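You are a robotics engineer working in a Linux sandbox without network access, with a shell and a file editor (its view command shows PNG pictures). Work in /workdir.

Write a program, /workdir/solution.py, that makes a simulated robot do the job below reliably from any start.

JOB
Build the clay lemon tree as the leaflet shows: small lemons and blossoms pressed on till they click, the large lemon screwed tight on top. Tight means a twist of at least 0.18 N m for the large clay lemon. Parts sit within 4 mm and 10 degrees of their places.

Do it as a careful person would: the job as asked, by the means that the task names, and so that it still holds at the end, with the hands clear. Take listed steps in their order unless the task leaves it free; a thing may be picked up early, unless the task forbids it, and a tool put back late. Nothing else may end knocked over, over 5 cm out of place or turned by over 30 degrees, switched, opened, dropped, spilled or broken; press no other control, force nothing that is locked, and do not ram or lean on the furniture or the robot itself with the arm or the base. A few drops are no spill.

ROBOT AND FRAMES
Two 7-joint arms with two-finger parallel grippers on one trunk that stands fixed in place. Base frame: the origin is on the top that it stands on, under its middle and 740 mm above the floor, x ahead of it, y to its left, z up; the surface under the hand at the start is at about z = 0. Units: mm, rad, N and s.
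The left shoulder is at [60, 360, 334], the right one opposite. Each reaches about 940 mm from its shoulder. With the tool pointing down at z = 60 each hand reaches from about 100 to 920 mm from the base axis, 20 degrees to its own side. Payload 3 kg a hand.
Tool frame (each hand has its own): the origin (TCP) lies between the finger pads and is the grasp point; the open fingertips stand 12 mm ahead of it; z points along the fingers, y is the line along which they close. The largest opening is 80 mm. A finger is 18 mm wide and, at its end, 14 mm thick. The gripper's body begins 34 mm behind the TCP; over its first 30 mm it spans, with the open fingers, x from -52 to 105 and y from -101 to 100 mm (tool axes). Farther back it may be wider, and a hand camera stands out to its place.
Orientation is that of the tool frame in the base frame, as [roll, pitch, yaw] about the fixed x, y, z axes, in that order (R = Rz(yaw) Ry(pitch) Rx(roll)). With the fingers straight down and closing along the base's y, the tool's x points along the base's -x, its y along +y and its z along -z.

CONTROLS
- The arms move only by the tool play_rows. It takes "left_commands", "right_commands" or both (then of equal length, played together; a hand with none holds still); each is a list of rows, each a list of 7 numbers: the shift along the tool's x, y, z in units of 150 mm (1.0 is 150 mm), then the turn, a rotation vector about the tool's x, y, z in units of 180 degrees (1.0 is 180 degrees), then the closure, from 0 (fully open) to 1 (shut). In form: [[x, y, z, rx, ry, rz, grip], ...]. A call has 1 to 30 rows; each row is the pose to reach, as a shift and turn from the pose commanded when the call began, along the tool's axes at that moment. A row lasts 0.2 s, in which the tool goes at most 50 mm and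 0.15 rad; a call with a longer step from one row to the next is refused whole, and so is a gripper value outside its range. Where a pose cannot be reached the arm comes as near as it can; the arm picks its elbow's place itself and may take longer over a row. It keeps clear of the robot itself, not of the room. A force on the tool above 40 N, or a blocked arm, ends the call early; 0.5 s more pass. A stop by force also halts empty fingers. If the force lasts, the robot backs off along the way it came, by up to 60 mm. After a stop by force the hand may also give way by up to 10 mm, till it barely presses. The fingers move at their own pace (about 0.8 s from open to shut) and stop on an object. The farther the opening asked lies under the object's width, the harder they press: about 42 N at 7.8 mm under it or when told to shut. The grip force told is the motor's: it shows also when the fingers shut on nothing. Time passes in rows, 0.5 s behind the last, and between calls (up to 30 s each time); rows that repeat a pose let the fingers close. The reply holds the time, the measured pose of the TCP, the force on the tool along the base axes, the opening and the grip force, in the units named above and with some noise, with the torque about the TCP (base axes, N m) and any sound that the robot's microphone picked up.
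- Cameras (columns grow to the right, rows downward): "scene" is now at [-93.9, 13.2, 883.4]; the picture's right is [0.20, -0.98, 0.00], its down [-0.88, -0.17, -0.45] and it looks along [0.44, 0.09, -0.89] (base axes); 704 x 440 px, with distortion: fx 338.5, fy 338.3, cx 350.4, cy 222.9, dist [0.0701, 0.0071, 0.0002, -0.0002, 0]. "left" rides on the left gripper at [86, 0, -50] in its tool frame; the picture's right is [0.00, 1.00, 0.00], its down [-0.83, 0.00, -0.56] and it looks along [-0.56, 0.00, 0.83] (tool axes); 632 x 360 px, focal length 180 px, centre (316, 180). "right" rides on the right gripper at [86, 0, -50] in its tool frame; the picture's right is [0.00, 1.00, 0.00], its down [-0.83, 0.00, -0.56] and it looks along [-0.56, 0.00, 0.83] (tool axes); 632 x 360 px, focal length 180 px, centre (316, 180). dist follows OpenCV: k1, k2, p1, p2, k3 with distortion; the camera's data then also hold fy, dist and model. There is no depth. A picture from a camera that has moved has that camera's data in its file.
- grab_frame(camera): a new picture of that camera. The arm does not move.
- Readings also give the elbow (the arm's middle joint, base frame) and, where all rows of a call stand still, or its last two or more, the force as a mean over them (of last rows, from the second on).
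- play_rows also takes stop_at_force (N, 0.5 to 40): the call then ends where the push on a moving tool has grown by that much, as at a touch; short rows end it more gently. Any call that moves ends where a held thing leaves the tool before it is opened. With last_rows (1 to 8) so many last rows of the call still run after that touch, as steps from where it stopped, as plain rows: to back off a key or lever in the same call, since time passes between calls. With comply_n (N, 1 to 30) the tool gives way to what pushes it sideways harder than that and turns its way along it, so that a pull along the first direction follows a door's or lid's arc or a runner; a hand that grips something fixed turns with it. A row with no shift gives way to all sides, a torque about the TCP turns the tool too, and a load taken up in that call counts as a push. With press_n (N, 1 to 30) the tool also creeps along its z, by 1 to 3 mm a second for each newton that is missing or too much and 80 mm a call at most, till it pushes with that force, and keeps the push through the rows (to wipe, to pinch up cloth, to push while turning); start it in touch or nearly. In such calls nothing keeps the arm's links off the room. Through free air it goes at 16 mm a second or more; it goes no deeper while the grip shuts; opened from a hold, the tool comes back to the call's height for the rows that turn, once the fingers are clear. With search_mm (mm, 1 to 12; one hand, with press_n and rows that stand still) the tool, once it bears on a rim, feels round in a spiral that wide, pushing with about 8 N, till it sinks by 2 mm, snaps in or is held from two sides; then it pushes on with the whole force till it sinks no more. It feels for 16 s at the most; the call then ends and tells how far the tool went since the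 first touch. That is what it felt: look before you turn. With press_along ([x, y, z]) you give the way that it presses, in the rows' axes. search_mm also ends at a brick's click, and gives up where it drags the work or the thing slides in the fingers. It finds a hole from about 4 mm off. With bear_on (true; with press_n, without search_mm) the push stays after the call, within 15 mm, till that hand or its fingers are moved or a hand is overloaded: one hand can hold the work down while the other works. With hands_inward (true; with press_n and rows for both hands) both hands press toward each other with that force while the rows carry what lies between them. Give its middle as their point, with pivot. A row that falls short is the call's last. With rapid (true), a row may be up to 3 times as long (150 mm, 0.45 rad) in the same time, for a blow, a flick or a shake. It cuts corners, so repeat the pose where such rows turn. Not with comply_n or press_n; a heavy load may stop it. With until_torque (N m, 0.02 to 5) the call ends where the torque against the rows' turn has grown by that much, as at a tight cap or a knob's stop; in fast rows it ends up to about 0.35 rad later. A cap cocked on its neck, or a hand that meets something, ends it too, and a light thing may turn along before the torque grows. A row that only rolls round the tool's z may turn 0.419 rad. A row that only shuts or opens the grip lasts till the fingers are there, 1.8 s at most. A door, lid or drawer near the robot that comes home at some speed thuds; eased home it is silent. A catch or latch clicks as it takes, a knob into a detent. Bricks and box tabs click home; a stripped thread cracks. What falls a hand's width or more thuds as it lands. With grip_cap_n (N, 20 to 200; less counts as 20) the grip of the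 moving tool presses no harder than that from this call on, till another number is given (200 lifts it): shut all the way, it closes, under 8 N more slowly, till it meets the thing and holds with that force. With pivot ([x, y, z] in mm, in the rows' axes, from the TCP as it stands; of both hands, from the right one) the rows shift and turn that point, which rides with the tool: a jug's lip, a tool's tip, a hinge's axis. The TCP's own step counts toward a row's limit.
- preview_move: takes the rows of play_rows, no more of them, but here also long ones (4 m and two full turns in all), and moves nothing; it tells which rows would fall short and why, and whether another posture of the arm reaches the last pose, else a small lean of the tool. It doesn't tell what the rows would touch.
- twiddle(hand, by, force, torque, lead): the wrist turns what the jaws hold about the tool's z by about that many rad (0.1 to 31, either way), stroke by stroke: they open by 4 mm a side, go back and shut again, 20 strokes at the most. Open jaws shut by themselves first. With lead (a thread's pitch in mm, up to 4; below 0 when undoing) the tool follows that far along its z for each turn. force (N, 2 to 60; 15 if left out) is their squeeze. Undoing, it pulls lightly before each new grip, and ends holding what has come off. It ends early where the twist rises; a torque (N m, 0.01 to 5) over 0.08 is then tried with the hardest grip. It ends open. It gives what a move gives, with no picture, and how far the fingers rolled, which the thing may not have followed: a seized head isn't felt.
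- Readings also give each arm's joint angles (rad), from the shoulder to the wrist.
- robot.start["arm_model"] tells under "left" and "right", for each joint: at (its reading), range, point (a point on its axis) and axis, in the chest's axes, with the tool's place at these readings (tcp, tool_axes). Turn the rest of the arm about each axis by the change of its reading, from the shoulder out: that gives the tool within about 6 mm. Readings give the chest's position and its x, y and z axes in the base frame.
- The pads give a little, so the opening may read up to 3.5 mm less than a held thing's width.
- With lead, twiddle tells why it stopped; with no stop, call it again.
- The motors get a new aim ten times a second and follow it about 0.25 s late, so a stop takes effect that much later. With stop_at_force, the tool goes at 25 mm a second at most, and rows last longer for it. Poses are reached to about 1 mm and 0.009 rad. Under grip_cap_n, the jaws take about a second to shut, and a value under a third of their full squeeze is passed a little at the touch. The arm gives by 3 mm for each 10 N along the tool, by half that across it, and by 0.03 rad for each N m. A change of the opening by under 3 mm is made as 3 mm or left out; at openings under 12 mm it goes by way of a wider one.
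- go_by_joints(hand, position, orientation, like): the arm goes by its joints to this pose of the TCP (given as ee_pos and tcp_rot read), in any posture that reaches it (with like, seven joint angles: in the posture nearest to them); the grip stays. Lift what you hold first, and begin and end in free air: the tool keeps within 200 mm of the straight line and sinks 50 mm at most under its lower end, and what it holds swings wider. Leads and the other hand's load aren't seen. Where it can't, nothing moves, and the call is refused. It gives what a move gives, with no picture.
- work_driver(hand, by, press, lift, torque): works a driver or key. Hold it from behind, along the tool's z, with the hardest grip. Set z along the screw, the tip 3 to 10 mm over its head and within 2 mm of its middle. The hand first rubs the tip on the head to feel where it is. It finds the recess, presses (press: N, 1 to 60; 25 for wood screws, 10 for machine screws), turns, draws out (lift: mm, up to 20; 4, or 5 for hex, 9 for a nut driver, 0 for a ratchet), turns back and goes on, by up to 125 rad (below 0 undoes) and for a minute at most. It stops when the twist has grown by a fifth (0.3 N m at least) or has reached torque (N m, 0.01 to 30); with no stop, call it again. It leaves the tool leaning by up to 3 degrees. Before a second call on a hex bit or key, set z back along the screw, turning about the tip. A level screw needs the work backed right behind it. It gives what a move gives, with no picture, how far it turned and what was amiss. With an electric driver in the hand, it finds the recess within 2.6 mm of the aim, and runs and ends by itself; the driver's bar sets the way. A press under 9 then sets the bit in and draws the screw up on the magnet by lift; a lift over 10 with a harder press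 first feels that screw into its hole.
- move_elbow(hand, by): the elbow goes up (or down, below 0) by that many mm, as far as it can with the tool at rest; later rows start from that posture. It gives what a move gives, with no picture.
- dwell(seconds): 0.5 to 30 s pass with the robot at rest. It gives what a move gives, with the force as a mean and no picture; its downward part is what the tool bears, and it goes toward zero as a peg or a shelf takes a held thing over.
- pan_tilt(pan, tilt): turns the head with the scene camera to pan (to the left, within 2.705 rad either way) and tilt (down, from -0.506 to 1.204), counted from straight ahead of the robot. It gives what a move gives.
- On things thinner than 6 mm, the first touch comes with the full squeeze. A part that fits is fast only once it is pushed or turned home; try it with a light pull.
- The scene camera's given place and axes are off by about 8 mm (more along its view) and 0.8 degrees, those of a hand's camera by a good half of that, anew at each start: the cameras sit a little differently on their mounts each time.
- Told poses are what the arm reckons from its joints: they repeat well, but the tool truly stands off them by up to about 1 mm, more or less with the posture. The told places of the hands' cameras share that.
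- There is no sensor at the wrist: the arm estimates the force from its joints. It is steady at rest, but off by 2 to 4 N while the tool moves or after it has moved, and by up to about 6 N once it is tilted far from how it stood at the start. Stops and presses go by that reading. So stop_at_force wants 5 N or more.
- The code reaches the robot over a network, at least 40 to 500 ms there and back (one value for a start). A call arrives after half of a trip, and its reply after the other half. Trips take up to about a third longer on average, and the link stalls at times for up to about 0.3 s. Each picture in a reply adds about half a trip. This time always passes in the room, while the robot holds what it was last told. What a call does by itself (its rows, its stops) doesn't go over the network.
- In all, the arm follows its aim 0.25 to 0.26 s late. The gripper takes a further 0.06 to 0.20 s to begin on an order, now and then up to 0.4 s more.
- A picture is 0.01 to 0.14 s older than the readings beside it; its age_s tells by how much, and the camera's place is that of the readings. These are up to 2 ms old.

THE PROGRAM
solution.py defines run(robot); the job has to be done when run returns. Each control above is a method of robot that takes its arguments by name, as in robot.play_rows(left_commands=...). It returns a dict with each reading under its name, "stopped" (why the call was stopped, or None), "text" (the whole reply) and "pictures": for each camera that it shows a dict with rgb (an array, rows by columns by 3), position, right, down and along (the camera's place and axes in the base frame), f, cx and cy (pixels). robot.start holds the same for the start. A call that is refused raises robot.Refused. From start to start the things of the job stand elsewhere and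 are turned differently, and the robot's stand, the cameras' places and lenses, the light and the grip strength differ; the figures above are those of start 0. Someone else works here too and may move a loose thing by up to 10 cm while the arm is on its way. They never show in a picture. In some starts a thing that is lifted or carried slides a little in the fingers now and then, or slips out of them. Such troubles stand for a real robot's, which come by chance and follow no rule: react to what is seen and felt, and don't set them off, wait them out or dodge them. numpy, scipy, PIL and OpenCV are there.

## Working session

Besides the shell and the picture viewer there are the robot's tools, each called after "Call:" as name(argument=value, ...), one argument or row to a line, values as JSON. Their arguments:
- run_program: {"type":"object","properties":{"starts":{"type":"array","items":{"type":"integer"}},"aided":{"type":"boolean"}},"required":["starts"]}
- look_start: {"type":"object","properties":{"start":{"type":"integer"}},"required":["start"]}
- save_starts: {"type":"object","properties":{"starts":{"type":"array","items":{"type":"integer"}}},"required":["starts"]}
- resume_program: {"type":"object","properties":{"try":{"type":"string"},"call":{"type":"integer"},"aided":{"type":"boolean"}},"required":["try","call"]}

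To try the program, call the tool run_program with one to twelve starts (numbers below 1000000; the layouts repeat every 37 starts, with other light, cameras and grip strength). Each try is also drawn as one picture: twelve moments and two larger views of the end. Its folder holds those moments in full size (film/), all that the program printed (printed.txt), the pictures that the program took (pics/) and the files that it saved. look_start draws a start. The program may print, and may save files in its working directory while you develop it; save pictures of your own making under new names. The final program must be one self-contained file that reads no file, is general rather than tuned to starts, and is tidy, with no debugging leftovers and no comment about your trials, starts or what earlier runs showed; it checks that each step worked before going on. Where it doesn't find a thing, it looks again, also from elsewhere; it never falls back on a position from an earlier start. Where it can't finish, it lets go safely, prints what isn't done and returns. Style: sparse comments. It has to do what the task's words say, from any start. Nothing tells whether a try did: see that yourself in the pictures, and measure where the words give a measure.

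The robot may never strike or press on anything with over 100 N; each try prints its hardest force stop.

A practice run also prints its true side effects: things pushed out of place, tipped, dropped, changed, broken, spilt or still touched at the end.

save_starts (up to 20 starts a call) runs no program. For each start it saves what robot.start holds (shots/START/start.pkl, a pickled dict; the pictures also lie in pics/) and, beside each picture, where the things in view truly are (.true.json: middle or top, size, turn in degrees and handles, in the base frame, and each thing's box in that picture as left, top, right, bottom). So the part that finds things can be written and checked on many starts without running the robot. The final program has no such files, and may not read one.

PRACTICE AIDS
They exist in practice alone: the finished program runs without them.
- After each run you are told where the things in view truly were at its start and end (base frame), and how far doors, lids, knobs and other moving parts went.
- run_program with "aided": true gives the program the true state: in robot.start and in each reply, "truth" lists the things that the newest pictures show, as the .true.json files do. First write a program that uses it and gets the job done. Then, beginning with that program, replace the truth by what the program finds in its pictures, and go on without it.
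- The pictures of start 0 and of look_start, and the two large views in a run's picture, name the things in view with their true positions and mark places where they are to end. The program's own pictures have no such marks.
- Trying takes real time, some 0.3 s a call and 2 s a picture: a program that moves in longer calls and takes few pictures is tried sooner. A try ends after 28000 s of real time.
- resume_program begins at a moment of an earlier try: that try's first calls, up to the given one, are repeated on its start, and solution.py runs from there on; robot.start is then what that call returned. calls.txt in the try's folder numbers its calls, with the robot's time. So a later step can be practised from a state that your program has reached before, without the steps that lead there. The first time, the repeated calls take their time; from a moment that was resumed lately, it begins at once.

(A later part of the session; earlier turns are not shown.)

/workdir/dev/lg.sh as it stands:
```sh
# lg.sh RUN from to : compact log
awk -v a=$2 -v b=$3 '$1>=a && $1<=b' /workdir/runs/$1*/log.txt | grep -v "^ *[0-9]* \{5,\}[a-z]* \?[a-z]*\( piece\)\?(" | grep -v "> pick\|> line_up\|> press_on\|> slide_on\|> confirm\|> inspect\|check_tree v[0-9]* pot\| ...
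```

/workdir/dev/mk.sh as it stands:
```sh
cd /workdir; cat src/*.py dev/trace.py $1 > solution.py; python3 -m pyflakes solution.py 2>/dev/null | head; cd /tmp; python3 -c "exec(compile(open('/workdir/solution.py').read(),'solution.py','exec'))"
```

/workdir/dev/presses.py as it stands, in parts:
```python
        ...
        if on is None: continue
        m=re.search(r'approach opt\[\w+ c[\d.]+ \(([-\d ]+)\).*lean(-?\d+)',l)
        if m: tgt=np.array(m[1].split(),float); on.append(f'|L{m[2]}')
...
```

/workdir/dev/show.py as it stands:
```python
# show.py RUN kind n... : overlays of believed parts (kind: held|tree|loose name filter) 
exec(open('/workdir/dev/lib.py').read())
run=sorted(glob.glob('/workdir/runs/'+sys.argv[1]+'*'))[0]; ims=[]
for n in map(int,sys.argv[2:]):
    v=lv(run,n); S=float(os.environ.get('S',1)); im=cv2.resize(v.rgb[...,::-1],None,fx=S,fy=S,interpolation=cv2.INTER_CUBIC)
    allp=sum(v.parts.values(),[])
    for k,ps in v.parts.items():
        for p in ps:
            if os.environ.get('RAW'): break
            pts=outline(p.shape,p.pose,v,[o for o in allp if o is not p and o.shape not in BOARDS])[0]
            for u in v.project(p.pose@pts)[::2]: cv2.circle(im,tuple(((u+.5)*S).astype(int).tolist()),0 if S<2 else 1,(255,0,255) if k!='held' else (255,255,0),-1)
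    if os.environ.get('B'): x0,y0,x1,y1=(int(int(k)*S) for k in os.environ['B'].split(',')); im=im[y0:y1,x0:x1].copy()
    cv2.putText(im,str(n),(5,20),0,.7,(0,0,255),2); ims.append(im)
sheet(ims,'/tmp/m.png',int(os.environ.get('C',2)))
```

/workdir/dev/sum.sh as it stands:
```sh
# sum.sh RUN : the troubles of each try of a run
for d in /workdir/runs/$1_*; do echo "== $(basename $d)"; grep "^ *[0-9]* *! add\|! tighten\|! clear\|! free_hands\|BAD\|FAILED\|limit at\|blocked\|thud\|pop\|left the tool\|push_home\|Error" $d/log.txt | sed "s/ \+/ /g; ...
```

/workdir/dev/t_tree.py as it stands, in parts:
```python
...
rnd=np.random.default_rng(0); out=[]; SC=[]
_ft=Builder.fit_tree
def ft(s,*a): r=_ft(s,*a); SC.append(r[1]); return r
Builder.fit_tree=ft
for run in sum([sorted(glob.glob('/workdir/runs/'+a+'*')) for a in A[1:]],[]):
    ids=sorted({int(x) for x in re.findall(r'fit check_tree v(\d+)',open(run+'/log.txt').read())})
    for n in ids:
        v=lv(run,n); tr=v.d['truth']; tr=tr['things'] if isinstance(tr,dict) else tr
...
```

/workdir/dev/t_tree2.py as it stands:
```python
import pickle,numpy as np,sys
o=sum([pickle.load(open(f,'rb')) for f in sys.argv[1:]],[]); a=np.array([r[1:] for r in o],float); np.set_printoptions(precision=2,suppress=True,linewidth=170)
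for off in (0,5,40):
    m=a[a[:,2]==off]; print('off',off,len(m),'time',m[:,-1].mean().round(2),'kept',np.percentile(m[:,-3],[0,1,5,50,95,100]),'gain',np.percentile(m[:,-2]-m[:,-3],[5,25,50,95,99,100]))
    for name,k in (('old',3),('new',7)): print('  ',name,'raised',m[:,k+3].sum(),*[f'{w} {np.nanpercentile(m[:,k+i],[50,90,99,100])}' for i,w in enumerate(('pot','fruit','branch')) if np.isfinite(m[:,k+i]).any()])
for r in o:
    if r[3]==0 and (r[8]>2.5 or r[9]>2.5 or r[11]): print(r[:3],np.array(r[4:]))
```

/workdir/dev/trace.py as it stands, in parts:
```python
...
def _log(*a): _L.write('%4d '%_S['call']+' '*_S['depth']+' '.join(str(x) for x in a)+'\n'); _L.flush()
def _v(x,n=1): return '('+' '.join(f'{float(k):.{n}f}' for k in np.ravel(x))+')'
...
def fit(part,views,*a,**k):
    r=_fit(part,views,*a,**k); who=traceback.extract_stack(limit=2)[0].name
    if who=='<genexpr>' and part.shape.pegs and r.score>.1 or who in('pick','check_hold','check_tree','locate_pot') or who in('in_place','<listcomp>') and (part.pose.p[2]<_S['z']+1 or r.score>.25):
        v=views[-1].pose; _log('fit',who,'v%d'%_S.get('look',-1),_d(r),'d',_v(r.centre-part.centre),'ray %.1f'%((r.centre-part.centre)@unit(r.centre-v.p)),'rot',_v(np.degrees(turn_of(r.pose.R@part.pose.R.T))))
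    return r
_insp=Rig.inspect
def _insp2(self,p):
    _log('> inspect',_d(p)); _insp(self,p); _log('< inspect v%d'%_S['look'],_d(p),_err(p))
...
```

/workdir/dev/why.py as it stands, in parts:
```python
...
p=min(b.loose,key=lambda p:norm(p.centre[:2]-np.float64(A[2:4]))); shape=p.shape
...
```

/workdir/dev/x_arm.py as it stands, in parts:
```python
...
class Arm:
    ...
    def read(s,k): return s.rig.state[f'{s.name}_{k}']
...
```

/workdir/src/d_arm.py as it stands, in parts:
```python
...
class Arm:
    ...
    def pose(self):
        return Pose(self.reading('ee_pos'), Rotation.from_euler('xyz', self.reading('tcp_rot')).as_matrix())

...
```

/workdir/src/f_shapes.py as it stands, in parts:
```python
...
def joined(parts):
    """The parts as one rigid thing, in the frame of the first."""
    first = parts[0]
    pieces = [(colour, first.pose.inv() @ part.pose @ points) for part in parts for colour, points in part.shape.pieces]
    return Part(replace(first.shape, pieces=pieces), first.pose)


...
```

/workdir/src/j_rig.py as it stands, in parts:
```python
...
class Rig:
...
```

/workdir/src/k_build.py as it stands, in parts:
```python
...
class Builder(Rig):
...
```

```bash
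cd /workdir && python3 - <<'E'
s=open('dev/trace.py').read()
a=s.index("    if who=='<genexpr>'"); b=s.index("\n",a)
s=s[:a]+"    if who in('pick','check_hold','locate_pot') or 'in_place' in [f.name for f in traceback.extract_stack(limit=3)] and (part.pose.p[2]<_S['z']+1 or r.score>.25):"+s[b:]
s=s.replace("_insp=Rig.inspect\n","""_ft=Builder.fit_tree
def _ft2(self,v,p,h):
    r=_ft(self,v,p,h); br=[k for k in r[0] if k.shape.pegs][-1:]; _log('fit tree v%d'%_S['look'],_v(p.p),'s%.2f off%.1f'%r[1:],*map(_d,br)); return r
Builder.fit_tree=_ft2
_insp=Rig.inspect
""")
open('dev/trace.py','w').write(s)
E
sh dev/mk.sh && (timeout 560 python3 dev/sim.py 10 | grep -v FAKE & timeout 560 python3 dev/sim.py 29| grep -v FAKE; wait); python3 dev/t_tree.py /tmp/t1.pkl 039_start29 && python3 dev/t_tree2.py /tmp/t1.pkl | head -3
```

```text
10 ok 150s 477c [b0L60c11>0] lt1L45c9 [sl92L-90c8>90] [st1R-30c9>15] [ll99R-124c19>90]
29 ok 183s 485c [sl84R-60c10>90] [b70L46c17>0] [st0L-30c18>15] [ll88R135c5>90]Traceback (most recent call last):
  File "/workdir/dev/t_tree.py", line 33, in <module>
    try: f(b,v,v.parts.get('held',[])); row+=[*errs(b,tr),0]
         ~^^^^^^^^^^^^^^^^^^^^^^^^^^^^
  File "<string>", line 202, in check_tree
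AttributeError: 'Builder' object has no attribute 'move_pot'
```

Call:
run_program(
  starts=[102,121,140,86,72,54,89,55],
  aided=true,
)

```text
start 102: the program ran to its end; ended at 2532 s after 1190 calls; force stops 0; side effects: none; picture: runs/041_start102/film.png
truly, at the start (base frame, mm): majolica pot middle [237.0, 27.0, 100.0], turned 159.0 degrees; long trunk piece middle [353.0, 479.0, 18.0], turned -118.0 degrees; long trunk piece middle [174.0, 375.0, 27.0], turned 41.0 degrees; short trunk piece middle [281.0, 460.0, 9.0], turned -171.0 degrees; large leafy branch middle [318.0, 303.0, 19.0], turned -90.0 degrees; small leafy branch middle [400.0, -321.0, 19.0], turned -87.0 degrees; small clay lemon middle [220.0, -120.0, 31.0], turned -90.0 degrees; small clay lemon middle [220.0, -178.0, 31.0], turned -90.0 degrees; small clay lemon middle [220.0, -236.0, 31.0], turned -90.0 degrees; small clay lemon middle [220.0, -294.0, 31.0], turned -90.0 degrees; white clay blossom middle [168.0, -326.0, 20.0], turned -109.0 degrees; white clay blossom middle [387.0, -162.0, 20.0], turned -100.0 degrees; white clay blossom middle [168.0, -212.0, 20.0], turned -113.0 degrees; white clay blossom middle [152.0, -164.0, 20.0], turned -101.0 degrees; small clay lemon middle [278.0, -120.0, 31.0], turned -90.0 degrees; small clay lemon middle [278.0, -178.0, 31.0], turned -90.0 degrees
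truly, at the end (base frame, mm): majolica pot middle [237.0, 27.0, 100.0], turned 158.0 degrees; short trunk piece middle [237.0, 27.0, 177.0], turned -133.0 degrees; large leafy branch middle [237.0, 27.0, 106.0], turned -113.0 degrees; small leafy branch middle [237.0, 27.0, 160.0], turned 157.0 degrees; small clay lemon middle [264.0, -38.0, 127.0], turned -91.0 degrees; small clay lemon middle [255.0, 70.0, 181.0], turned -15.0 degrees; small clay lemon middle [172.0, 0.0, 127.0], turned 118.0 degrees; small clay lemon middle [210.0, 91.0, 127.0], turned 134.0 degrees; white clay blossom middle [169.0, 55.0, 116.0], turned 24.0 degrees; white clay blossom middle [265.0, 95.0, 116.0], turned -91.0 degrees; white clay blossom middle [209.0, -42.0, 116.0], turned -73.0 degrees; white clay blossom middle [305.0, -2.0, 116.0], turned 44.0 degrees; small clay lemon middle [220.0, -15.0, 181.0], turned 28.0 degrees; small clay lemon middle [302.0, 53.0, 127.0], turned 44.0 degrees; small clay lemon middle [195.0, 45.0, 181.0], turned 90.0 degrees; small clay lemon middle [280.0, 9.0, 181.0], turned -31.0 degrees
Trying again: the large lemon does not lie as it did
The lemon tree is built.
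real 4155 cpu 1240 calls 1189 looks 158 []

start 121: the program ran to its end; ended at 1942 s after 859 calls; force stops 0; side effects: none; picture: runs/041_start121/film.png
truly, at the start (base frame, mm): majolica pot middle [303.0, 85.0, 100.0], turned -83.0 degrees; long trunk piece middle [199.0, 386.0, 27.0], turned -168.0 degrees; short trunk piece middle [186.0, 322.0, 18.0], turned -29.0 degrees; large leafy branch middle [321.0, 322.0, 19.0], turned -5.0 degrees; small leafy branch middle [415.0, -303.0, 19.0], turned 35.0 degrees; small clay lemon middle [104.0, -81.0, 15.0], turned -166.0 degrees; small clay lemon middle [220.0, -178.0, 31.0], turned -90.0 degrees; small clay lemon middle [220.0, -236.0, 31.0], turned -90.0 degrees; small clay lemon middle [277.0, -218.0, 25.0], turned 142.0 degrees; white clay blossom middle [162.0, -120.0, 20.0], turned -90.0 degrees; white clay blossom middle [141.0, -170.0, 20.0], turned -55.0 degrees; white clay blossom middle [162.0, -236.0, 20.0], turned -90.0 degrees; white clay blossom middle [164.0, -317.0, 20.0], turned 9.0 degrees; small clay lemon middle [251.0, -108.0, 25.0], turned -20.0 degrees; small clay lemon middle [397.0, -132.0, 25.0], turned 126.0 degrees; small clay lemon middle [336.0, -120.0, 31.0], turned -90.0 degrees
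truly, at the end (base frame, mm): majolica pot middle [303.0, 85.0, 100.0], turned -83.0 degrees; long trunk piece middle [303.0, 86.0, 132.0], turned -87.0 degrees; short trunk piece middle [304.0, 85.0, 177.0], turned -52.0 degrees; large leafy branch middle [303.0, 85.0, 106.0], turned 7.0 degrees; small leafy branch middle [304.0, 85.0, 160.0], turned 96.0 degrees; small clay lemon middle [350.0, 90.0, 181.0], turned 30.0 degrees; small clay lemon middle [249.0, 129.0, 127.0], turned -15.0 degrees; small clay lemon middle [358.0, 42.0, 127.0], turned -166.0 degrees; small clay lemon middle [258.0, 80.0, 181.0], turned -1.0 degrees; white clay blossom middle [312.0, 12.0, 116.0], turned -90.0 degrees; white clay blossom middle [230.0, 77.0, 116.0], turned -165.0 degrees; white clay blossom middle [377.0, 94.0, 116.0], turned -120.0 degrees; white clay blossom middle [295.0, 159.0, 116.0], turned 52.0 degrees; small clay lemon middle [309.0, 39.0, 181.0], turned -76.0 degrees; small clay lemon middle [299.0, 131.0, 181.0], turned 30.0 degrees; small clay lemon middle [260.0, 30.0, 127.0], turned -135.0 degrees
Trying again: the long trunk piece is not where it was
The lemon tree is built.
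real 2608 cpu 229 calls 858 looks 139 []

start 140: the program ran to its end; ended at 1919 s after 905 calls; force stops 0; side effects: none; picture: runs/041_start140/film.png
truly, at the start (base frame, mm): majolica pot middle [299.0, 77.0, 100.0], turned -154.0 degrees; long trunk piece middle [353.0, 460.0, 18.0], turned 39.0 degrees; long trunk piece middle [242.0, 309.0, 27.0], turned 64.0 degrees; short trunk piece middle [218.0, 458.0, 9.0], turned 123.0 degrees; large leafy branch middle [368.0, 303.0, 19.0], turned -90.0 degrees; small leafy branch middle [392.0, -322.0, 19.0], turned 45.0 degrees; small clay lemon middle [270.0, -120.0, 31.0], turned -90.0 degrees; small clay lemon middle [295.0, -181.0, 24.0], turned -39.0 degrees; small clay lemon middle [270.0, -236.0, 31.0], turned -90.0 degrees; small clay lemon middle [270.0, -294.0, 31.0], turned -90.0 degrees; white clay blossom middle [199.0, -86.0, 20.0], turned 102.0 degrees; white clay blossom middle [212.0, -178.0, 20.0], turned -90.0 degrees; white clay blossom middle [203.0, -222.0, 20.0], turned 171.0 degrees; white clay blossom middle [170.0, -289.0, 10.0], turned 93.0 degrees; small clay lemon middle [341.0, -102.0, 25.0], turned 119.0 degrees; small clay lemon middle [365.0, -205.0, 25.0], turned 141.0 degrees
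truly, at the end (base frame, mm): majolica pot middle [299.0, 77.0, 100.0], turned -154.0 degrees; short trunk piece middle [299.0, 77.0, 177.0], turned -180.0 degrees; large leafy branch middle [299.0, 77.0, 106.0], turned -64.0 degrees; small leafy branch middle [300.0, 77.0, 160.0], turned 28.0 degrees; small clay lemon middle [366.0, 53.0, 127.0], turned -45.0 degrees; small clay lemon middle [321.0, 36.0, 181.0], turned -103.0 degrees; small clay lemon middle [323.0, 143.0, 127.0], turned 151.0 degrees; small clay lemon middle [276.0, 11.0, 127.0], turned -46.0 degrees; white clay blossom middle [366.0, 108.0, 116.0], turned -114.0 degrees; white clay blossom middle [331.0, 10.0, 116.0], turned 153.0 degrees; white clay blossom middle [233.0, 45.0, 116.0], turned 2.0 degrees; white clay blossom middle [267.0, 143.0, 116.0], turned -178.0 degrees; small clay lemon middle [259.0, 55.0, 181.0], turned -117.0 degrees; small clay lemon middle [340.0, 99.0, 181.0], turned 18.0 degrees; small clay lemon middle [233.0, 100.0, 127.0], turned 46.0 degrees; small clay lemon middle [278.0, 117.0, 181.0], turned 47.0 degrees
The lemon tree is built.
real 2766 cpu 359 calls 904 looks 132 []

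start 86: the program ran to its end; ended at 1252 s after 696 calls; force stops 0; side effects: none; picture: runs/041_start86/film.png
truly, at the start (base frame, mm): majolica pot middle [329.0, 46.0, 100.0], turned 168.0 degrees; long trunk piece middle [337.0, 447.0, 11.0], turned 0.0 degrees; long trunk piece middle [216.0, 332.0, 27.0], turned -90.0 degrees; short trunk piece middle [253.0, 274.0, 18.0], turned 40.0 degrees; large leafy branch middle [368.0, 303.0, 19.0], turned -90.0 degrees; small leafy branch middle [404.0, -312.0, 19.0], turned 146.0 degrees; small clay lemon middle [270.0, -120.0, 31.0], turned -90.0 degrees; small clay lemon middle [270.0, -178.0, 31.0], turned -90.0 degrees; small clay lemon middle [270.0, -236.0, 31.0], turned -90.0 degrees; small clay lemon middle [270.0, -294.0, 31.0], turned -90.0 degrees; white clay blossom middle [190.0, -92.0, 20.0], turned -19.0 degrees; white clay blossom middle [145.0, -165.0, 11.0], turned 14.0 degrees; white clay blossom middle [212.0, -236.0, 20.0], turned -90.0 degrees; white clay blossom middle [212.0, -294.0, 20.0], turned -90.0 degrees; small clay lemon middle [452.0, -87.0, 25.0], turned 127.0 degrees; small clay lemon middle [328.0, -178.0, 31.0], turned -90.0 degrees
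truly, at the end (base frame, mm): majolica pot middle [330.0, 46.0, 100.0], turned 168.0 degrees; short trunk piece middle [329.0, 45.0, 177.0], turned -77.0 degrees; large leafy branch middle [329.0, 45.0, 106.0], turned -102.0 degrees; small leafy branch middle [330.0, 45.0, 160.0], turned 168.0 degrees; small clay lemon middle [388.0, 83.0, 127.0], turned -105.0 degrees; small clay lemon middle [367.0, -14.0, 127.0], turned -45.0 degrees; small clay lemon middle [291.0, 104.0, 127.0], turned -151.0 degrees; small clay lemon middle [320.0, 0.0, 181.0], turned -30.0 degrees; white clay blossom middle [401.0, 29.0, 116.0], turned 28.0 degrees; white clay blossom middle [257.0, 61.0, 116.0], turned -135.0 degrees; white clay blossom middle [345.0, 117.0, 116.0], turned -132.0 degrees; white clay blossom middle [313.0, -27.0, 116.0], turned 74.0 degrees; small clay lemon middle [285.0, 55.0, 181.0], turned -60.0 degrees; small clay lemon middle [270.0, 7.0, 127.0], turned -106.0 degrees; small clay lemon middle [375.0, 35.0, 181.0], turned -105.0 degrees; small clay lemon middle [340.0, 90.0, 181.0], turned 59.0 degrees
The lemon tree is built.
real 2156 cpu 369 calls 695 looks 115 []

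start 72: the program ran to its end; ended at 1213 s after 709 calls; force stops 0; side effects: none; picture: runs/041_start72/film.png
truly, at the start (base frame, mm): majolica pot middle [378.0, 41.0, 100.0], turned 78.0 degrees; long trunk piece middle [261.0, 462.0, 18.0], turned 58.0 degrees; long trunk piece middle [238.0, 351.0, 27.0], turned 125.0 degrees; short trunk piece middle [238.0, 275.0, 18.0], turned -118.0 degrees; large leafy branch middle [417.0, 390.0, 19.0], turned 88.0 degrees; small leafy branch middle [460.0, -277.0, 19.0], turned -117.0 degrees; small clay lemon middle [270.0, -120.0, 31.0], turned -90.0 degrees; small clay lemon middle [270.0, -178.0, 31.0], turned -90.0 degrees; small clay lemon middle [298.0, -251.0, 25.0], turned 140.0 degrees; small clay lemon middle [294.0, -321.0, 25.0], turned -39.0 degrees; white clay blossom middle [189.0, -102.0, 20.0], turned 28.0 degrees; white clay blossom middle [212.0, -178.0, 20.0], turned -90.0 degrees; white clay blossom middle [192.0, -244.0, 20.0], turned 2.0 degrees; white clay blossom middle [212.0, -294.0, 20.0], turned -90.0 degrees; small clay lemon middle [328.0, -120.0, 31.0], turned -90.0 degrees; small clay lemon middle [380.0, -143.0, 24.0], turned 79.0 degrees
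truly, at the end (base frame, mm): majolica pot middle [378.0, 41.0, 100.0], turned 78.0 degrees; short trunk piece middle [378.0, 41.0, 177.0], turned 170.0 degrees; large leafy branch middle [378.0, 41.0, 106.0], turned 78.0 degrees; small leafy branch middle [378.0, 41.0, 160.0], turned -102.0 degrees; small clay lemon middle [437.0, 79.0, 127.0], turned -89.0 degrees; small clay lemon middle [416.0, -18.0, 127.0], turned -56.0 degrees; small clay lemon middle [340.0, 99.0, 127.0], turned 31.0 degrees; small clay lemon middle [368.0, -4.0, 181.0], turned -60.0 degrees; white clay blossom middle [451.0, 25.0, 116.0], turned -47.0 degrees; white clay blossom middle [363.0, -32.0, 116.0], turned -61.0 degrees; white clay blossom middle [394.0, 113.0, 116.0], turned 146.0 degrees; white clay blossom middle [306.0, 56.0, 116.0], turned 165.0 degrees; small clay lemon middle [319.0, 3.0, 127.0], turned -106.0 degrees; small clay lemon middle [423.0, 32.0, 181.0], turned 0.0 degrees; small clay lemon middle [333.0, 51.0, 181.0], turned 1.0 degrees; small clay lemon middle [388.0, 86.0, 181.0], turned 45.0 degrees
The lemon tree is built.
real 1837 cpu 155 calls 708 looks 115 []

start 54: the program ran to its end; ended at 1347 s after 825 calls; force stops 0; side effects: none; picture: runs/041_start54/film.png
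truly, at the start (base frame, mm): majolica pot middle [367.0, 65.0, 100.0], turned 150.0 degrees; long trunk piece middle [279.0, 396.0, 27.0], turned 84.0 degrees; long trunk piece middle [233.0, 442.0, 18.0], turned -55.0 degrees; short trunk piece middle [215.0, 279.0, 18.0], turned 159.0 degrees; large leafy branch middle [357.0, 283.0, 19.0], turned -89.0 degrees; small leafy branch middle [461.0, -290.0, 19.0], turned -108.0 degrees; small clay lemon middle [270.0, -120.0, 31.0], turned -90.0 degrees; small clay lemon middle [270.0, -178.0, 31.0], turned -90.0 degrees; small clay lemon middle [270.0, -236.0, 31.0], turned -90.0 degrees; small clay lemon middle [298.0, -291.0, 24.0], turned -24.0 degrees; white clay blossom middle [212.0, -120.0, 20.0], turned -90.0 degrees; white clay blossom middle [191.0, -305.0, 20.0], turned 147.0 degrees; white clay blossom middle [216.0, -225.0, 20.0], turned -131.0 degrees; white clay blossom middle [338.0, -311.0, 20.0], turned -84.0 degrees; small clay lemon middle [216.0, -44.0, 15.0], turned 43.0 degrees; small clay lemon middle [314.0, -217.0, 25.0], turned 170.0 degrees
truly, at the end (base frame, mm): majolica pot middle [367.0, 65.0, 100.0], turned 150.0 degrees; long trunk piece middle [367.0, 65.0, 132.0], turned 34.0 degrees; short trunk piece middle [368.0, 65.0, 177.0], turned -124.0 degrees; large leafy branch middle [368.0, 65.0, 106.0], turned -120.0 degrees; small leafy branch middle [368.0, 65.0, 160.0], turned -32.0 degrees; small clay lemon middle [386.0, -3.0, 127.0], turned -75.0 degrees; small clay lemon middle [436.0, 83.0, 127.0], turned -59.0 degrees; small clay lemon middle [300.0, 47.0, 127.0], turned -30.0 degrees; small clay lemon middle [392.0, 104.0, 181.0], turned 103.0 degrees; white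 clay blossom middle [304.0, 102.0, 116.0], turned 150.0 degrees; white clay blossom middle [405.0, 129.0, 116.0], turned 142.0 degrees; white clay blossom middle [331.0, 1.0, 116.0], turned -12.0 degrees; white clay blossom middle [432.0, 28.0, 116.0], turned 3.0 degrees; small clay lemon middle [328.0, 89.0, 181.0], turned -31.0 degrees; small clay lemon middle [407.0, 41.0, 181.0], turned -32.0 degrees; small clay lemon middle [343.0, 26.0, 181.0], turned 179.0 degrees
Trying again: the large branch is not where it was
Trying again: the fingers met something at the small lemon
The lemon tree is built.
real 2081 cpu 143 calls 824 looks 135 []

start 89: the program ran to its end; ended at 1757 s after 1004 calls; force stops 0; side effects: none; picture: runs/041_start89/film.png
truly, at the start (base frame, mm): majolica pot middle [365.0, 38.0, 100.0], turned -140.0 degrees; long trunk piece middle [223.0, 462.0, 18.0], turned -97.0 degrees; long trunk piece middle [256.0, 340.0, 27.0], turned -132.0 degrees; short trunk piece middle [269.0, 435.0, 13.0], turned -13.0 degrees; large leafy branch middle [400.0, 386.0, 19.0], turned -5.0 degrees; small leafy branch middle [414.0, -314.0, 19.0], turned 148.0 degrees; small clay lemon middle [271.0, -330.0, 25.0], turned 28.0 degrees; small clay lemon middle [438.0, -152.0, 25.0], turned 166.0 degrees; small clay lemon middle [270.0, -236.0, 31.0], turned -90.0 degrees; small clay lemon middle [197.0, -315.0, 25.0], turned -9.0 degrees; white clay blossom middle [162.0, -89.0, 10.0], turned 144.0 degrees; white clay blossom middle [212.0, -178.0, 20.0], turned -90.0 degrees; white clay blossom middle [264.0, -285.0, 20.0], turned -11.0 degrees; white clay blossom middle [259.0, -181.0, 20.0], turned -45.0 degrees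; small clay lemon middle [245.0, -110.0, 25.0], turned 87.0 degrees; small clay lemon middle [328.0, -178.0, 31.0], turned -90.0 degrees
truly, at the end (base frame, mm): majolica pot middle [365.0, 38.0, 100.0], turned -140.0 degrees; long trunk piece middle [365.0, 37.0, 132.0], turned -152.0 degrees; short trunk piece middle [366.0, 38.0, 177.0], turned -140.0 degrees; large leafy branch middle [366.0, 38.0, 106.0], turned -51.0 degrees; small leafy branch middle [365.0, 38.0, 160.0], turned 129.0 degrees; small clay lemon middle [394.0, 2.0, 181.0], turned -76.0 degrees; small clay lemon middle [336.0, 74.0, 181.0], turned 60.0 degrees; small clay lemon middle [358.0, -32.0, 127.0], turned -24.0 degrees; small clay lemon middle [330.0, 9.0, 181.0], turned -106.0 degrees; white clay blossom middle [319.0, 95.0, 116.0], turned 22.0 degrees; white clay blossom middle [423.0, 84.0, 116.0], turned -104.0 degrees; white clay blossom middle [412.0, -20.0, 116.0], turned -17.0 degrees; white clay blossom middle [308.0, -9.0, 116.0], turned -137.0 degrees; small clay lemon middle [373.0, 107.0, 127.0], turned 59.0 degrees; small clay lemon middle [435.0, 30.0, 127.0], turned -31.0 degrees; small clay lemon middle [401.0, 67.0, 181.0], turned 29.0 degrees
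Trying again: the blossom is not between the fingers
The lemon tree is built.
real 2747 cpu 410 calls 1003 looks 182 []

start 55: the program ran to its end; ended at 1824 s after 855 calls; force stops 0; side effects: none; picture: runs/041_start55/film.png
truly, at the start (base frame, mm): majolica pot middle [309.0, 58.0, 100.0], turned -158.0 degrees; long trunk piece middle [216.0, 390.0, 27.0], turned -90.0 degrees; long trunk piece middle [216.0, 332.0, 27.0], turned -90.0 degrees; short trunk piece middle [234.0, 434.0, 13.0], turned 178.0 degrees; large leafy branch middle [379.0, 400.0, 19.0], turned -33.0 degrees; small leafy branch middle [389.0, -293.0, 19.0], turned -21.0 degrees; small clay lemon middle [223.0, -100.0, 25.0], turned -69.0 degrees; small clay lemon middle [270.0, -178.0, 31.0], turned -90.0 degrees; small clay lemon middle [270.0, -236.0, 31.0], turned -90.0 degrees; small clay lemon middle [381.0, -153.0, 24.0], turned 60.0 degrees; white clay blossom middle [229.0, -349.0, 11.0], turned 90.0 degrees; white clay blossom middle [190.0, -173.0, 20.0], turned -23.0 degrees; white clay blossom middle [189.0, -239.0, 20.0], turned 114.0 degrees; white clay blossom middle [212.0, -294.0, 20.0], turned -90.0 degrees; small clay lemon middle [373.0, -104.0, 25.0], turned 13.0 degrees; small clay lemon middle [328.0, -178.0, 31.0], turned -90.0 degrees
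truly, at the end (base frame, mm): majolica pot middle [309.0, 58.0, 100.0], turned -158.0 degrees; long trunk piece middle [309.0, 59.0, 132.0], turned -6.0 degrees; short trunk piece middle [309.0, 58.0, 177.0], turned 105.0 degrees; large leafy branch middle [310.0, 58.0, 106.0], turned -158.0 degrees; small leafy branch middle [310.0, 58.0, 160.0], turned 22.0 degrees; small clay lemon middle [327.0, 15.0, 181.0], turned -75.0 degrees; small clay lemon middle [337.0, 122.0, 127.0], turned -179.0 degrees; small clay lemon middle [282.0, -7.0, 127.0], turned 179.0 degrees; small clay lemon middle [267.0, 41.0, 181.0], turned -91.0 degrees; white clay blossom middle [282.0, 126.0, 116.0], turned 36.0 degrees; white clay blossom middle [378.0, 86.0, 116.0], turned 58.0 degrees; white clay blossom middle [337.0, -11.0, 116.0], turned -99.0 degrees; white clay blossom middle [241.0, 30.0, 116.0], turned 138.0 degrees; small clay lemon middle [352.0, 75.0, 181.0], turned -1.0 degrees; small clay lemon middle [374.0, 30.0, 127.0], turned -150.0 degrees; small clay lemon middle [292.0, 101.0, 181.0], turned 44.0 degrees
The lemon tree is built.
real 2825 cpu 504 calls 854 looks 142 []
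```

```bash
cd /workdir; mkdir -p dev/src041 && cp src/*.py dev/src041/; sh dev/sum.sh 041 40 | grep -v "truth held\|FAILED" | cut -c1-140; for d in runs/041_*; do echo $d $(grep -c FAILED $d/log.txt) $(grep -c "> shove" $d/log.txt) $(grep -c "> put_down" $d/log.txt) $(grep -c "search_mm" $d/log.txt); done; grep "FAILED\|> add\|> shove" runs/041_start102/log.txt | sed 's/ \+/ /g; s/ x([-0-9. ]*)//; s/approach opt//' | cut -c1-90 | awk '/add/{a=$0;next}{if(a)print a; a=""; print}' | head -50
```

```text
== 041_start102
1005 ! add (the large lemon does not lie as it did)
== 041_start121
 59 ! add Gone(the long trunk piece is not where it was)
== 041_start140
== 041_start54
 118 ! add Gone(the large branch is not where it was)
 660 ! add (the fingers met something at the sl)
== 041_start55
== 041_start72
 187 < inspect v32 sl(268.7 -181.2 9.8) t7 s0.72 err(0.4 0.5 -0.4) dtilt -7 BAD
== 041_start86
== 041_start89
 401 < inspect v66 blossom(363.0 345.4 50.1) t178 s0.40 err(-0.6 -0.3 -19.6) dtilt -178 BAD
 407 < inspect v68 blossom(363.2 344.4 50.1) t178 s0.40 err(-1.2 0.3 -19.6) dtilt -178 BAD
 420 ! add (the blossom is not between the fingers)
 578 < inspect v100 sl(426.5 -171.1 20.3) t76 s0.70 err(-0.0 1.4 -0.4) dtilt 8 BAD
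 902 < inspect v166 short trunk piece(266.4 436.9 1.6) t9 s0.52 err(1.5 -2.7 2.5) dtilt 19 BAD
 910 < inspect v168 short trunk piece(266.8 434.8 2.6) t14 s0.54 err(1.0 -1.6 1.7) dtilt 14 BAD
runs/041_start102 30 0 6 1
runs/041_start121 2 0 4 0
runs/041_start140 6 0 5 0
runs/041_start54 0 0 1 2
runs/041_start55 2 1 3 0
runs/041_start72 0 0 2 0
runs/041_start86 0 0 2 2
runs/041_start89 0 0 4 3
 348 > add blossom 10
 374 [left c4.5 (184 -301 96) z(-0.21 -0.37 -0.91) g80] FAILED
 402 [left c17.0 (173 -324 31) z(-0.78 -0.38 -0.50) g44 lean60] FAILED
 419 [left c18.7 (175 -326 33) z(-0.87 0.02 -0.50) g44 lean60] FAILED
 437 [left c21.7 (174 -322 33) z(-0.71 -0.50 -0.50) g44 lean60] FAILED
 455 [left c21.4 (173 -324 35) z(-0.55 -0.17 -0.82) g44 lean-35] FAILED
 477 [right c21.9 (173 -324 31) z(-0.78 -0.38 -0.50) g44 lean60] FAILED
 498 [right c24.1 (175 -326 33) z(-0.87 0.02 -0.50) g44 lean60] FAILED
 582 > add long trunk piece 11
 618 [right c19.0 (180 374 31) z(-0.84 0.22 -0.50) g38 lean60] FAILED
 640 [right c17.6 (176 376 32) z(-0.57 -0.00 -0.82) g38 lean-35] FAILED
 942 > add large lemon 18
 943 [left c3.6 (-70 175 63) z(0.82 -0.00 -0.57) g80] FAILED
 943 [left c5.2 (-88 175 109) z(0.82 -0.00 -0.57) g80] FAILED
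 945 [left c6.9 (-112 175 175) z(0.82 -0.00 -0.57) g80] FAILED
 959 [left c11.8 (-34 160 89) z(0.37 0.21 -0.91) g80] FAILED
 959 [left c12.5 (-141 175 151) z(0.42 0.00 -0.91) g80] FAILED
 959 [left c13.6 (-37 158 88) z(0.37 0.21 -0.91) g80] FAILED
 967 [left c15.5 (-30 162 137) z(0.37 0.21 -0.91) g80] FAILED
 967 [right c16.8 (95 176 175) z(-0.82 0.00 -0.57) g80] FAILED
 967 [left c17.0 (-20 168 206) z(0.37 0.21 -0.91) g80] FAILED
 985 [left c14.8 (-2 163 206) z(-0.21 0.37 -0.91) g80] FAILED
 985 [right c16.2 (124 174 151) z(-0.42 0.00 -0.91) g80] FAILED
1020 > add large lemon 18
1074 [left c15.7 (-8 173 25) z(0.76 0.15 -0.63) g72 lean146] FAILED
1075 [left c16.4 (-9 173 28) z(0.12 0.28 -0.95) g58 lean-90] FAILED
1076 [left c16.4 (-10 168 25) z(0.28 0.33 -0.90) g71 lean-95] FAILED
1077 [left c16.4 (-10 171 26) z(0.53 0.27 -0.81) g76 lean-140] FAILED
1077 [left c17.1 (-7 172 21) z(0.26 0.32 -0.91) g75 lean98] FAILED
1088 [left c19.3 (-7 173 24) z(-0.33 0.46 -0.83) g58 lean65] FAILED
1095 [left c21.6 (-7 173 26) z(0.57 0.15 -0.81) g72 lean-131] FAILED
1099 [left c20.1 (-7 172 24) z(0.29 0.23 -0.93) g76 lean-119] FAILED
1106 [left c20.3 (-80 175 115) z(0.42 0.00 -0.91) g76] FAILED
1116 [left c16.5 (-7 173 21) z(0.69 0.32 -0.64) g76 lean121] FAILED
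```

```bash
cd /workdir && sh dev/lg.sh 041_start89 378 422 150 | grep -v "REFUSED\|fit tree"; sh dev/lg.sh 041_start102 1060 1150 150 | grep -v "fit tree\|FAILED" | sed 's/go_by_joints it found no way there; nothing//' | head -30;  S=1.5 python3 dev/show.py 041_start89 65 66
```

```text
 379 fit pick v63 blossom(171.2 -90.4 6.0) t67 s0.68 d (0.1 -0.1 -0.1) rot (0.3 0.6 0.2)
 380 . l {saf: 8} (150.9 -88.6 18.8) F (1 3 -1) gap 45.8
 381 . l {grip_cap_n: 25} (150.8 -88.6 18.9) F (1 3 -1) gap 27.7
 382 > put_down left
 386 approach opt[left c4.9 (361 345 34) z(-0.53 0.06 -0.85) g37 lean-44] 
 388 truth held err(-0.2 0.4 -0.7) dtilt 2
 388 fit hold v64 blossom(361.7 344.8 60.1) t12 s0.25 d (-0.3 -0.6 0.1) rot (0.0 0.0 0.1)
 389 . l {saf: 6} (361.0 344.5 56.2) F (-0 1 1) gap 27.7 touch
 401 < inspect v66 blossom(363.0 345.4 50.1) t178 s0.40 err(-0.6 -0.3 -19.6) dtilt -178 BAD
 407 < inspect v68 blossom(363.2 344.4 50.1) t178 s0.40 err(-1.2 0.3 -19.6) dtilt -178 BAD
 414 approach opt[left c22.0 (363 344 49) z(-0.71 0.06 -0.71) g31 lean-135] 
 416 fit pick v69 blossom(362.6 344.3 50.0) t178 s0.26 d (-0.6 -0.0 -0.1) rot (0.0 0.3 -1.1)
 417 . l {saf: 8} (362.4 343.8 48.5) F (1 -2 2) gap 31.2
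 418 . l {grip_cap_n: 25} (362.3 345.0 48.6) F (-1 -3 1) gap 0.0
 420 ! pick Trouble(the blossom is not between the fingers)
 420 ! add Trouble(the blossom is not between the fingers)
 420 > free_hands
 420 > survey
1063 POSTURE left (1.08 -1.16 0.16 2.01 0.06 1.89 0.68) (1.89 -1.07 0.06 1.99 -0.31 1.97 1.24)
1069 POSTURE left (1.27 -1.53 -0.45 2.36 0.40 2.49 0.75) (0.84 -1.32 -0.40 2.31 0.26 2.64 0.17)
1073 < inspect v144 large lemon(-24.1 196.4 26.3) t99 s0.70 
1080 REFUSED  left (1.55 -0.80 -0.66 2.52 0.05 2.12 -0.76) (2.66 -0.57 -1.36 2.84 -0.67 2.13 -1.62)
1081 REFUSED  left (1.55 -0.80 -0.66 2.52 0.05 2.12 -0.76) (2.11 -0.69 -1.01 2.68 -0.31 2.12 -1.19)
1083 REFUSED  left (1.78 -0.71 -0.79 2.60 -0.12 2.12 -1.02) (2.11 -0.69 -1.01 2.68 -0.31 2.12 -1.19)
1085 REFUSED  left (1.56 -0.71 -0.81 2.84 -0.19 1.84 -0.83) (2.31 -0.72 -1.15 2.84 -0.40 1.90 -1.31)
1086 REFUSED  left (1.56 -0.71 -0.81 2.84 -0.19 1.84 -0.83) (1.94 -0.71 -0.98 2.84 -0.30 1.87 -1.07)
1087 REFUSED  left (1.56 -0.71 -0.81 2.84 -0.19 1.84 -0.83) (1.75 -0.71 -0.90 2.84 -0.24 1.85 -0.95)
1109 < inspect v147 large lemon(-24.3 196.6 26.1) t99 s0.74 
1116 < inspect v149 large lemon(-26.6 195.3 18.6) t85 s0.82 
1127 approach opt[left c19.8 (-10 172 26) z(0.57 0.14 -0.81) g76 lean-133] 
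1129 fit pick v150 large lemon(-25.9 195.2 19.6) t86 s0.21 d (0.5 -0.3 0.5) rot (1.1 0.0 -0.4)
1130 . l {saf: 8} (-9.0 171.0 25.7) F (1 1 1) gap 75.6
1131 . l {grip_cap_n: 25} (-9.0 171.0 26.0) F (0 1 1) gap 52.6
1132 > put_down left
1134 REFUSED  left (1.48 -1.10 0.32 2.62 1.19 2.16 0.84) (1.82 -0.76 -1.26 2.34 1.15 2.88 -0.24)
1136 REFUSED  left (1.64 -0.92 -0.47 2.48 1.17 2.52 0.30) (1.82 -0.76 -1.26 2.34 1.15 2.88 -0.24)
1142 approach opt[left c3.3 (302 -254 34) z(-0.50 -0.22 -0.83) g62 lean-137] 
1144 truth held 
1144 fit hold v151 large lemon(319.0 -268.8 79.5) t90 s0.26 d (-2.4 7.3 -0.4) rot (-0.4 0.2 -0.0)
1145 . l {saf: 6} (302.1 -253.8 38.0) F (1 3 -0) gap 51.5 touch
```

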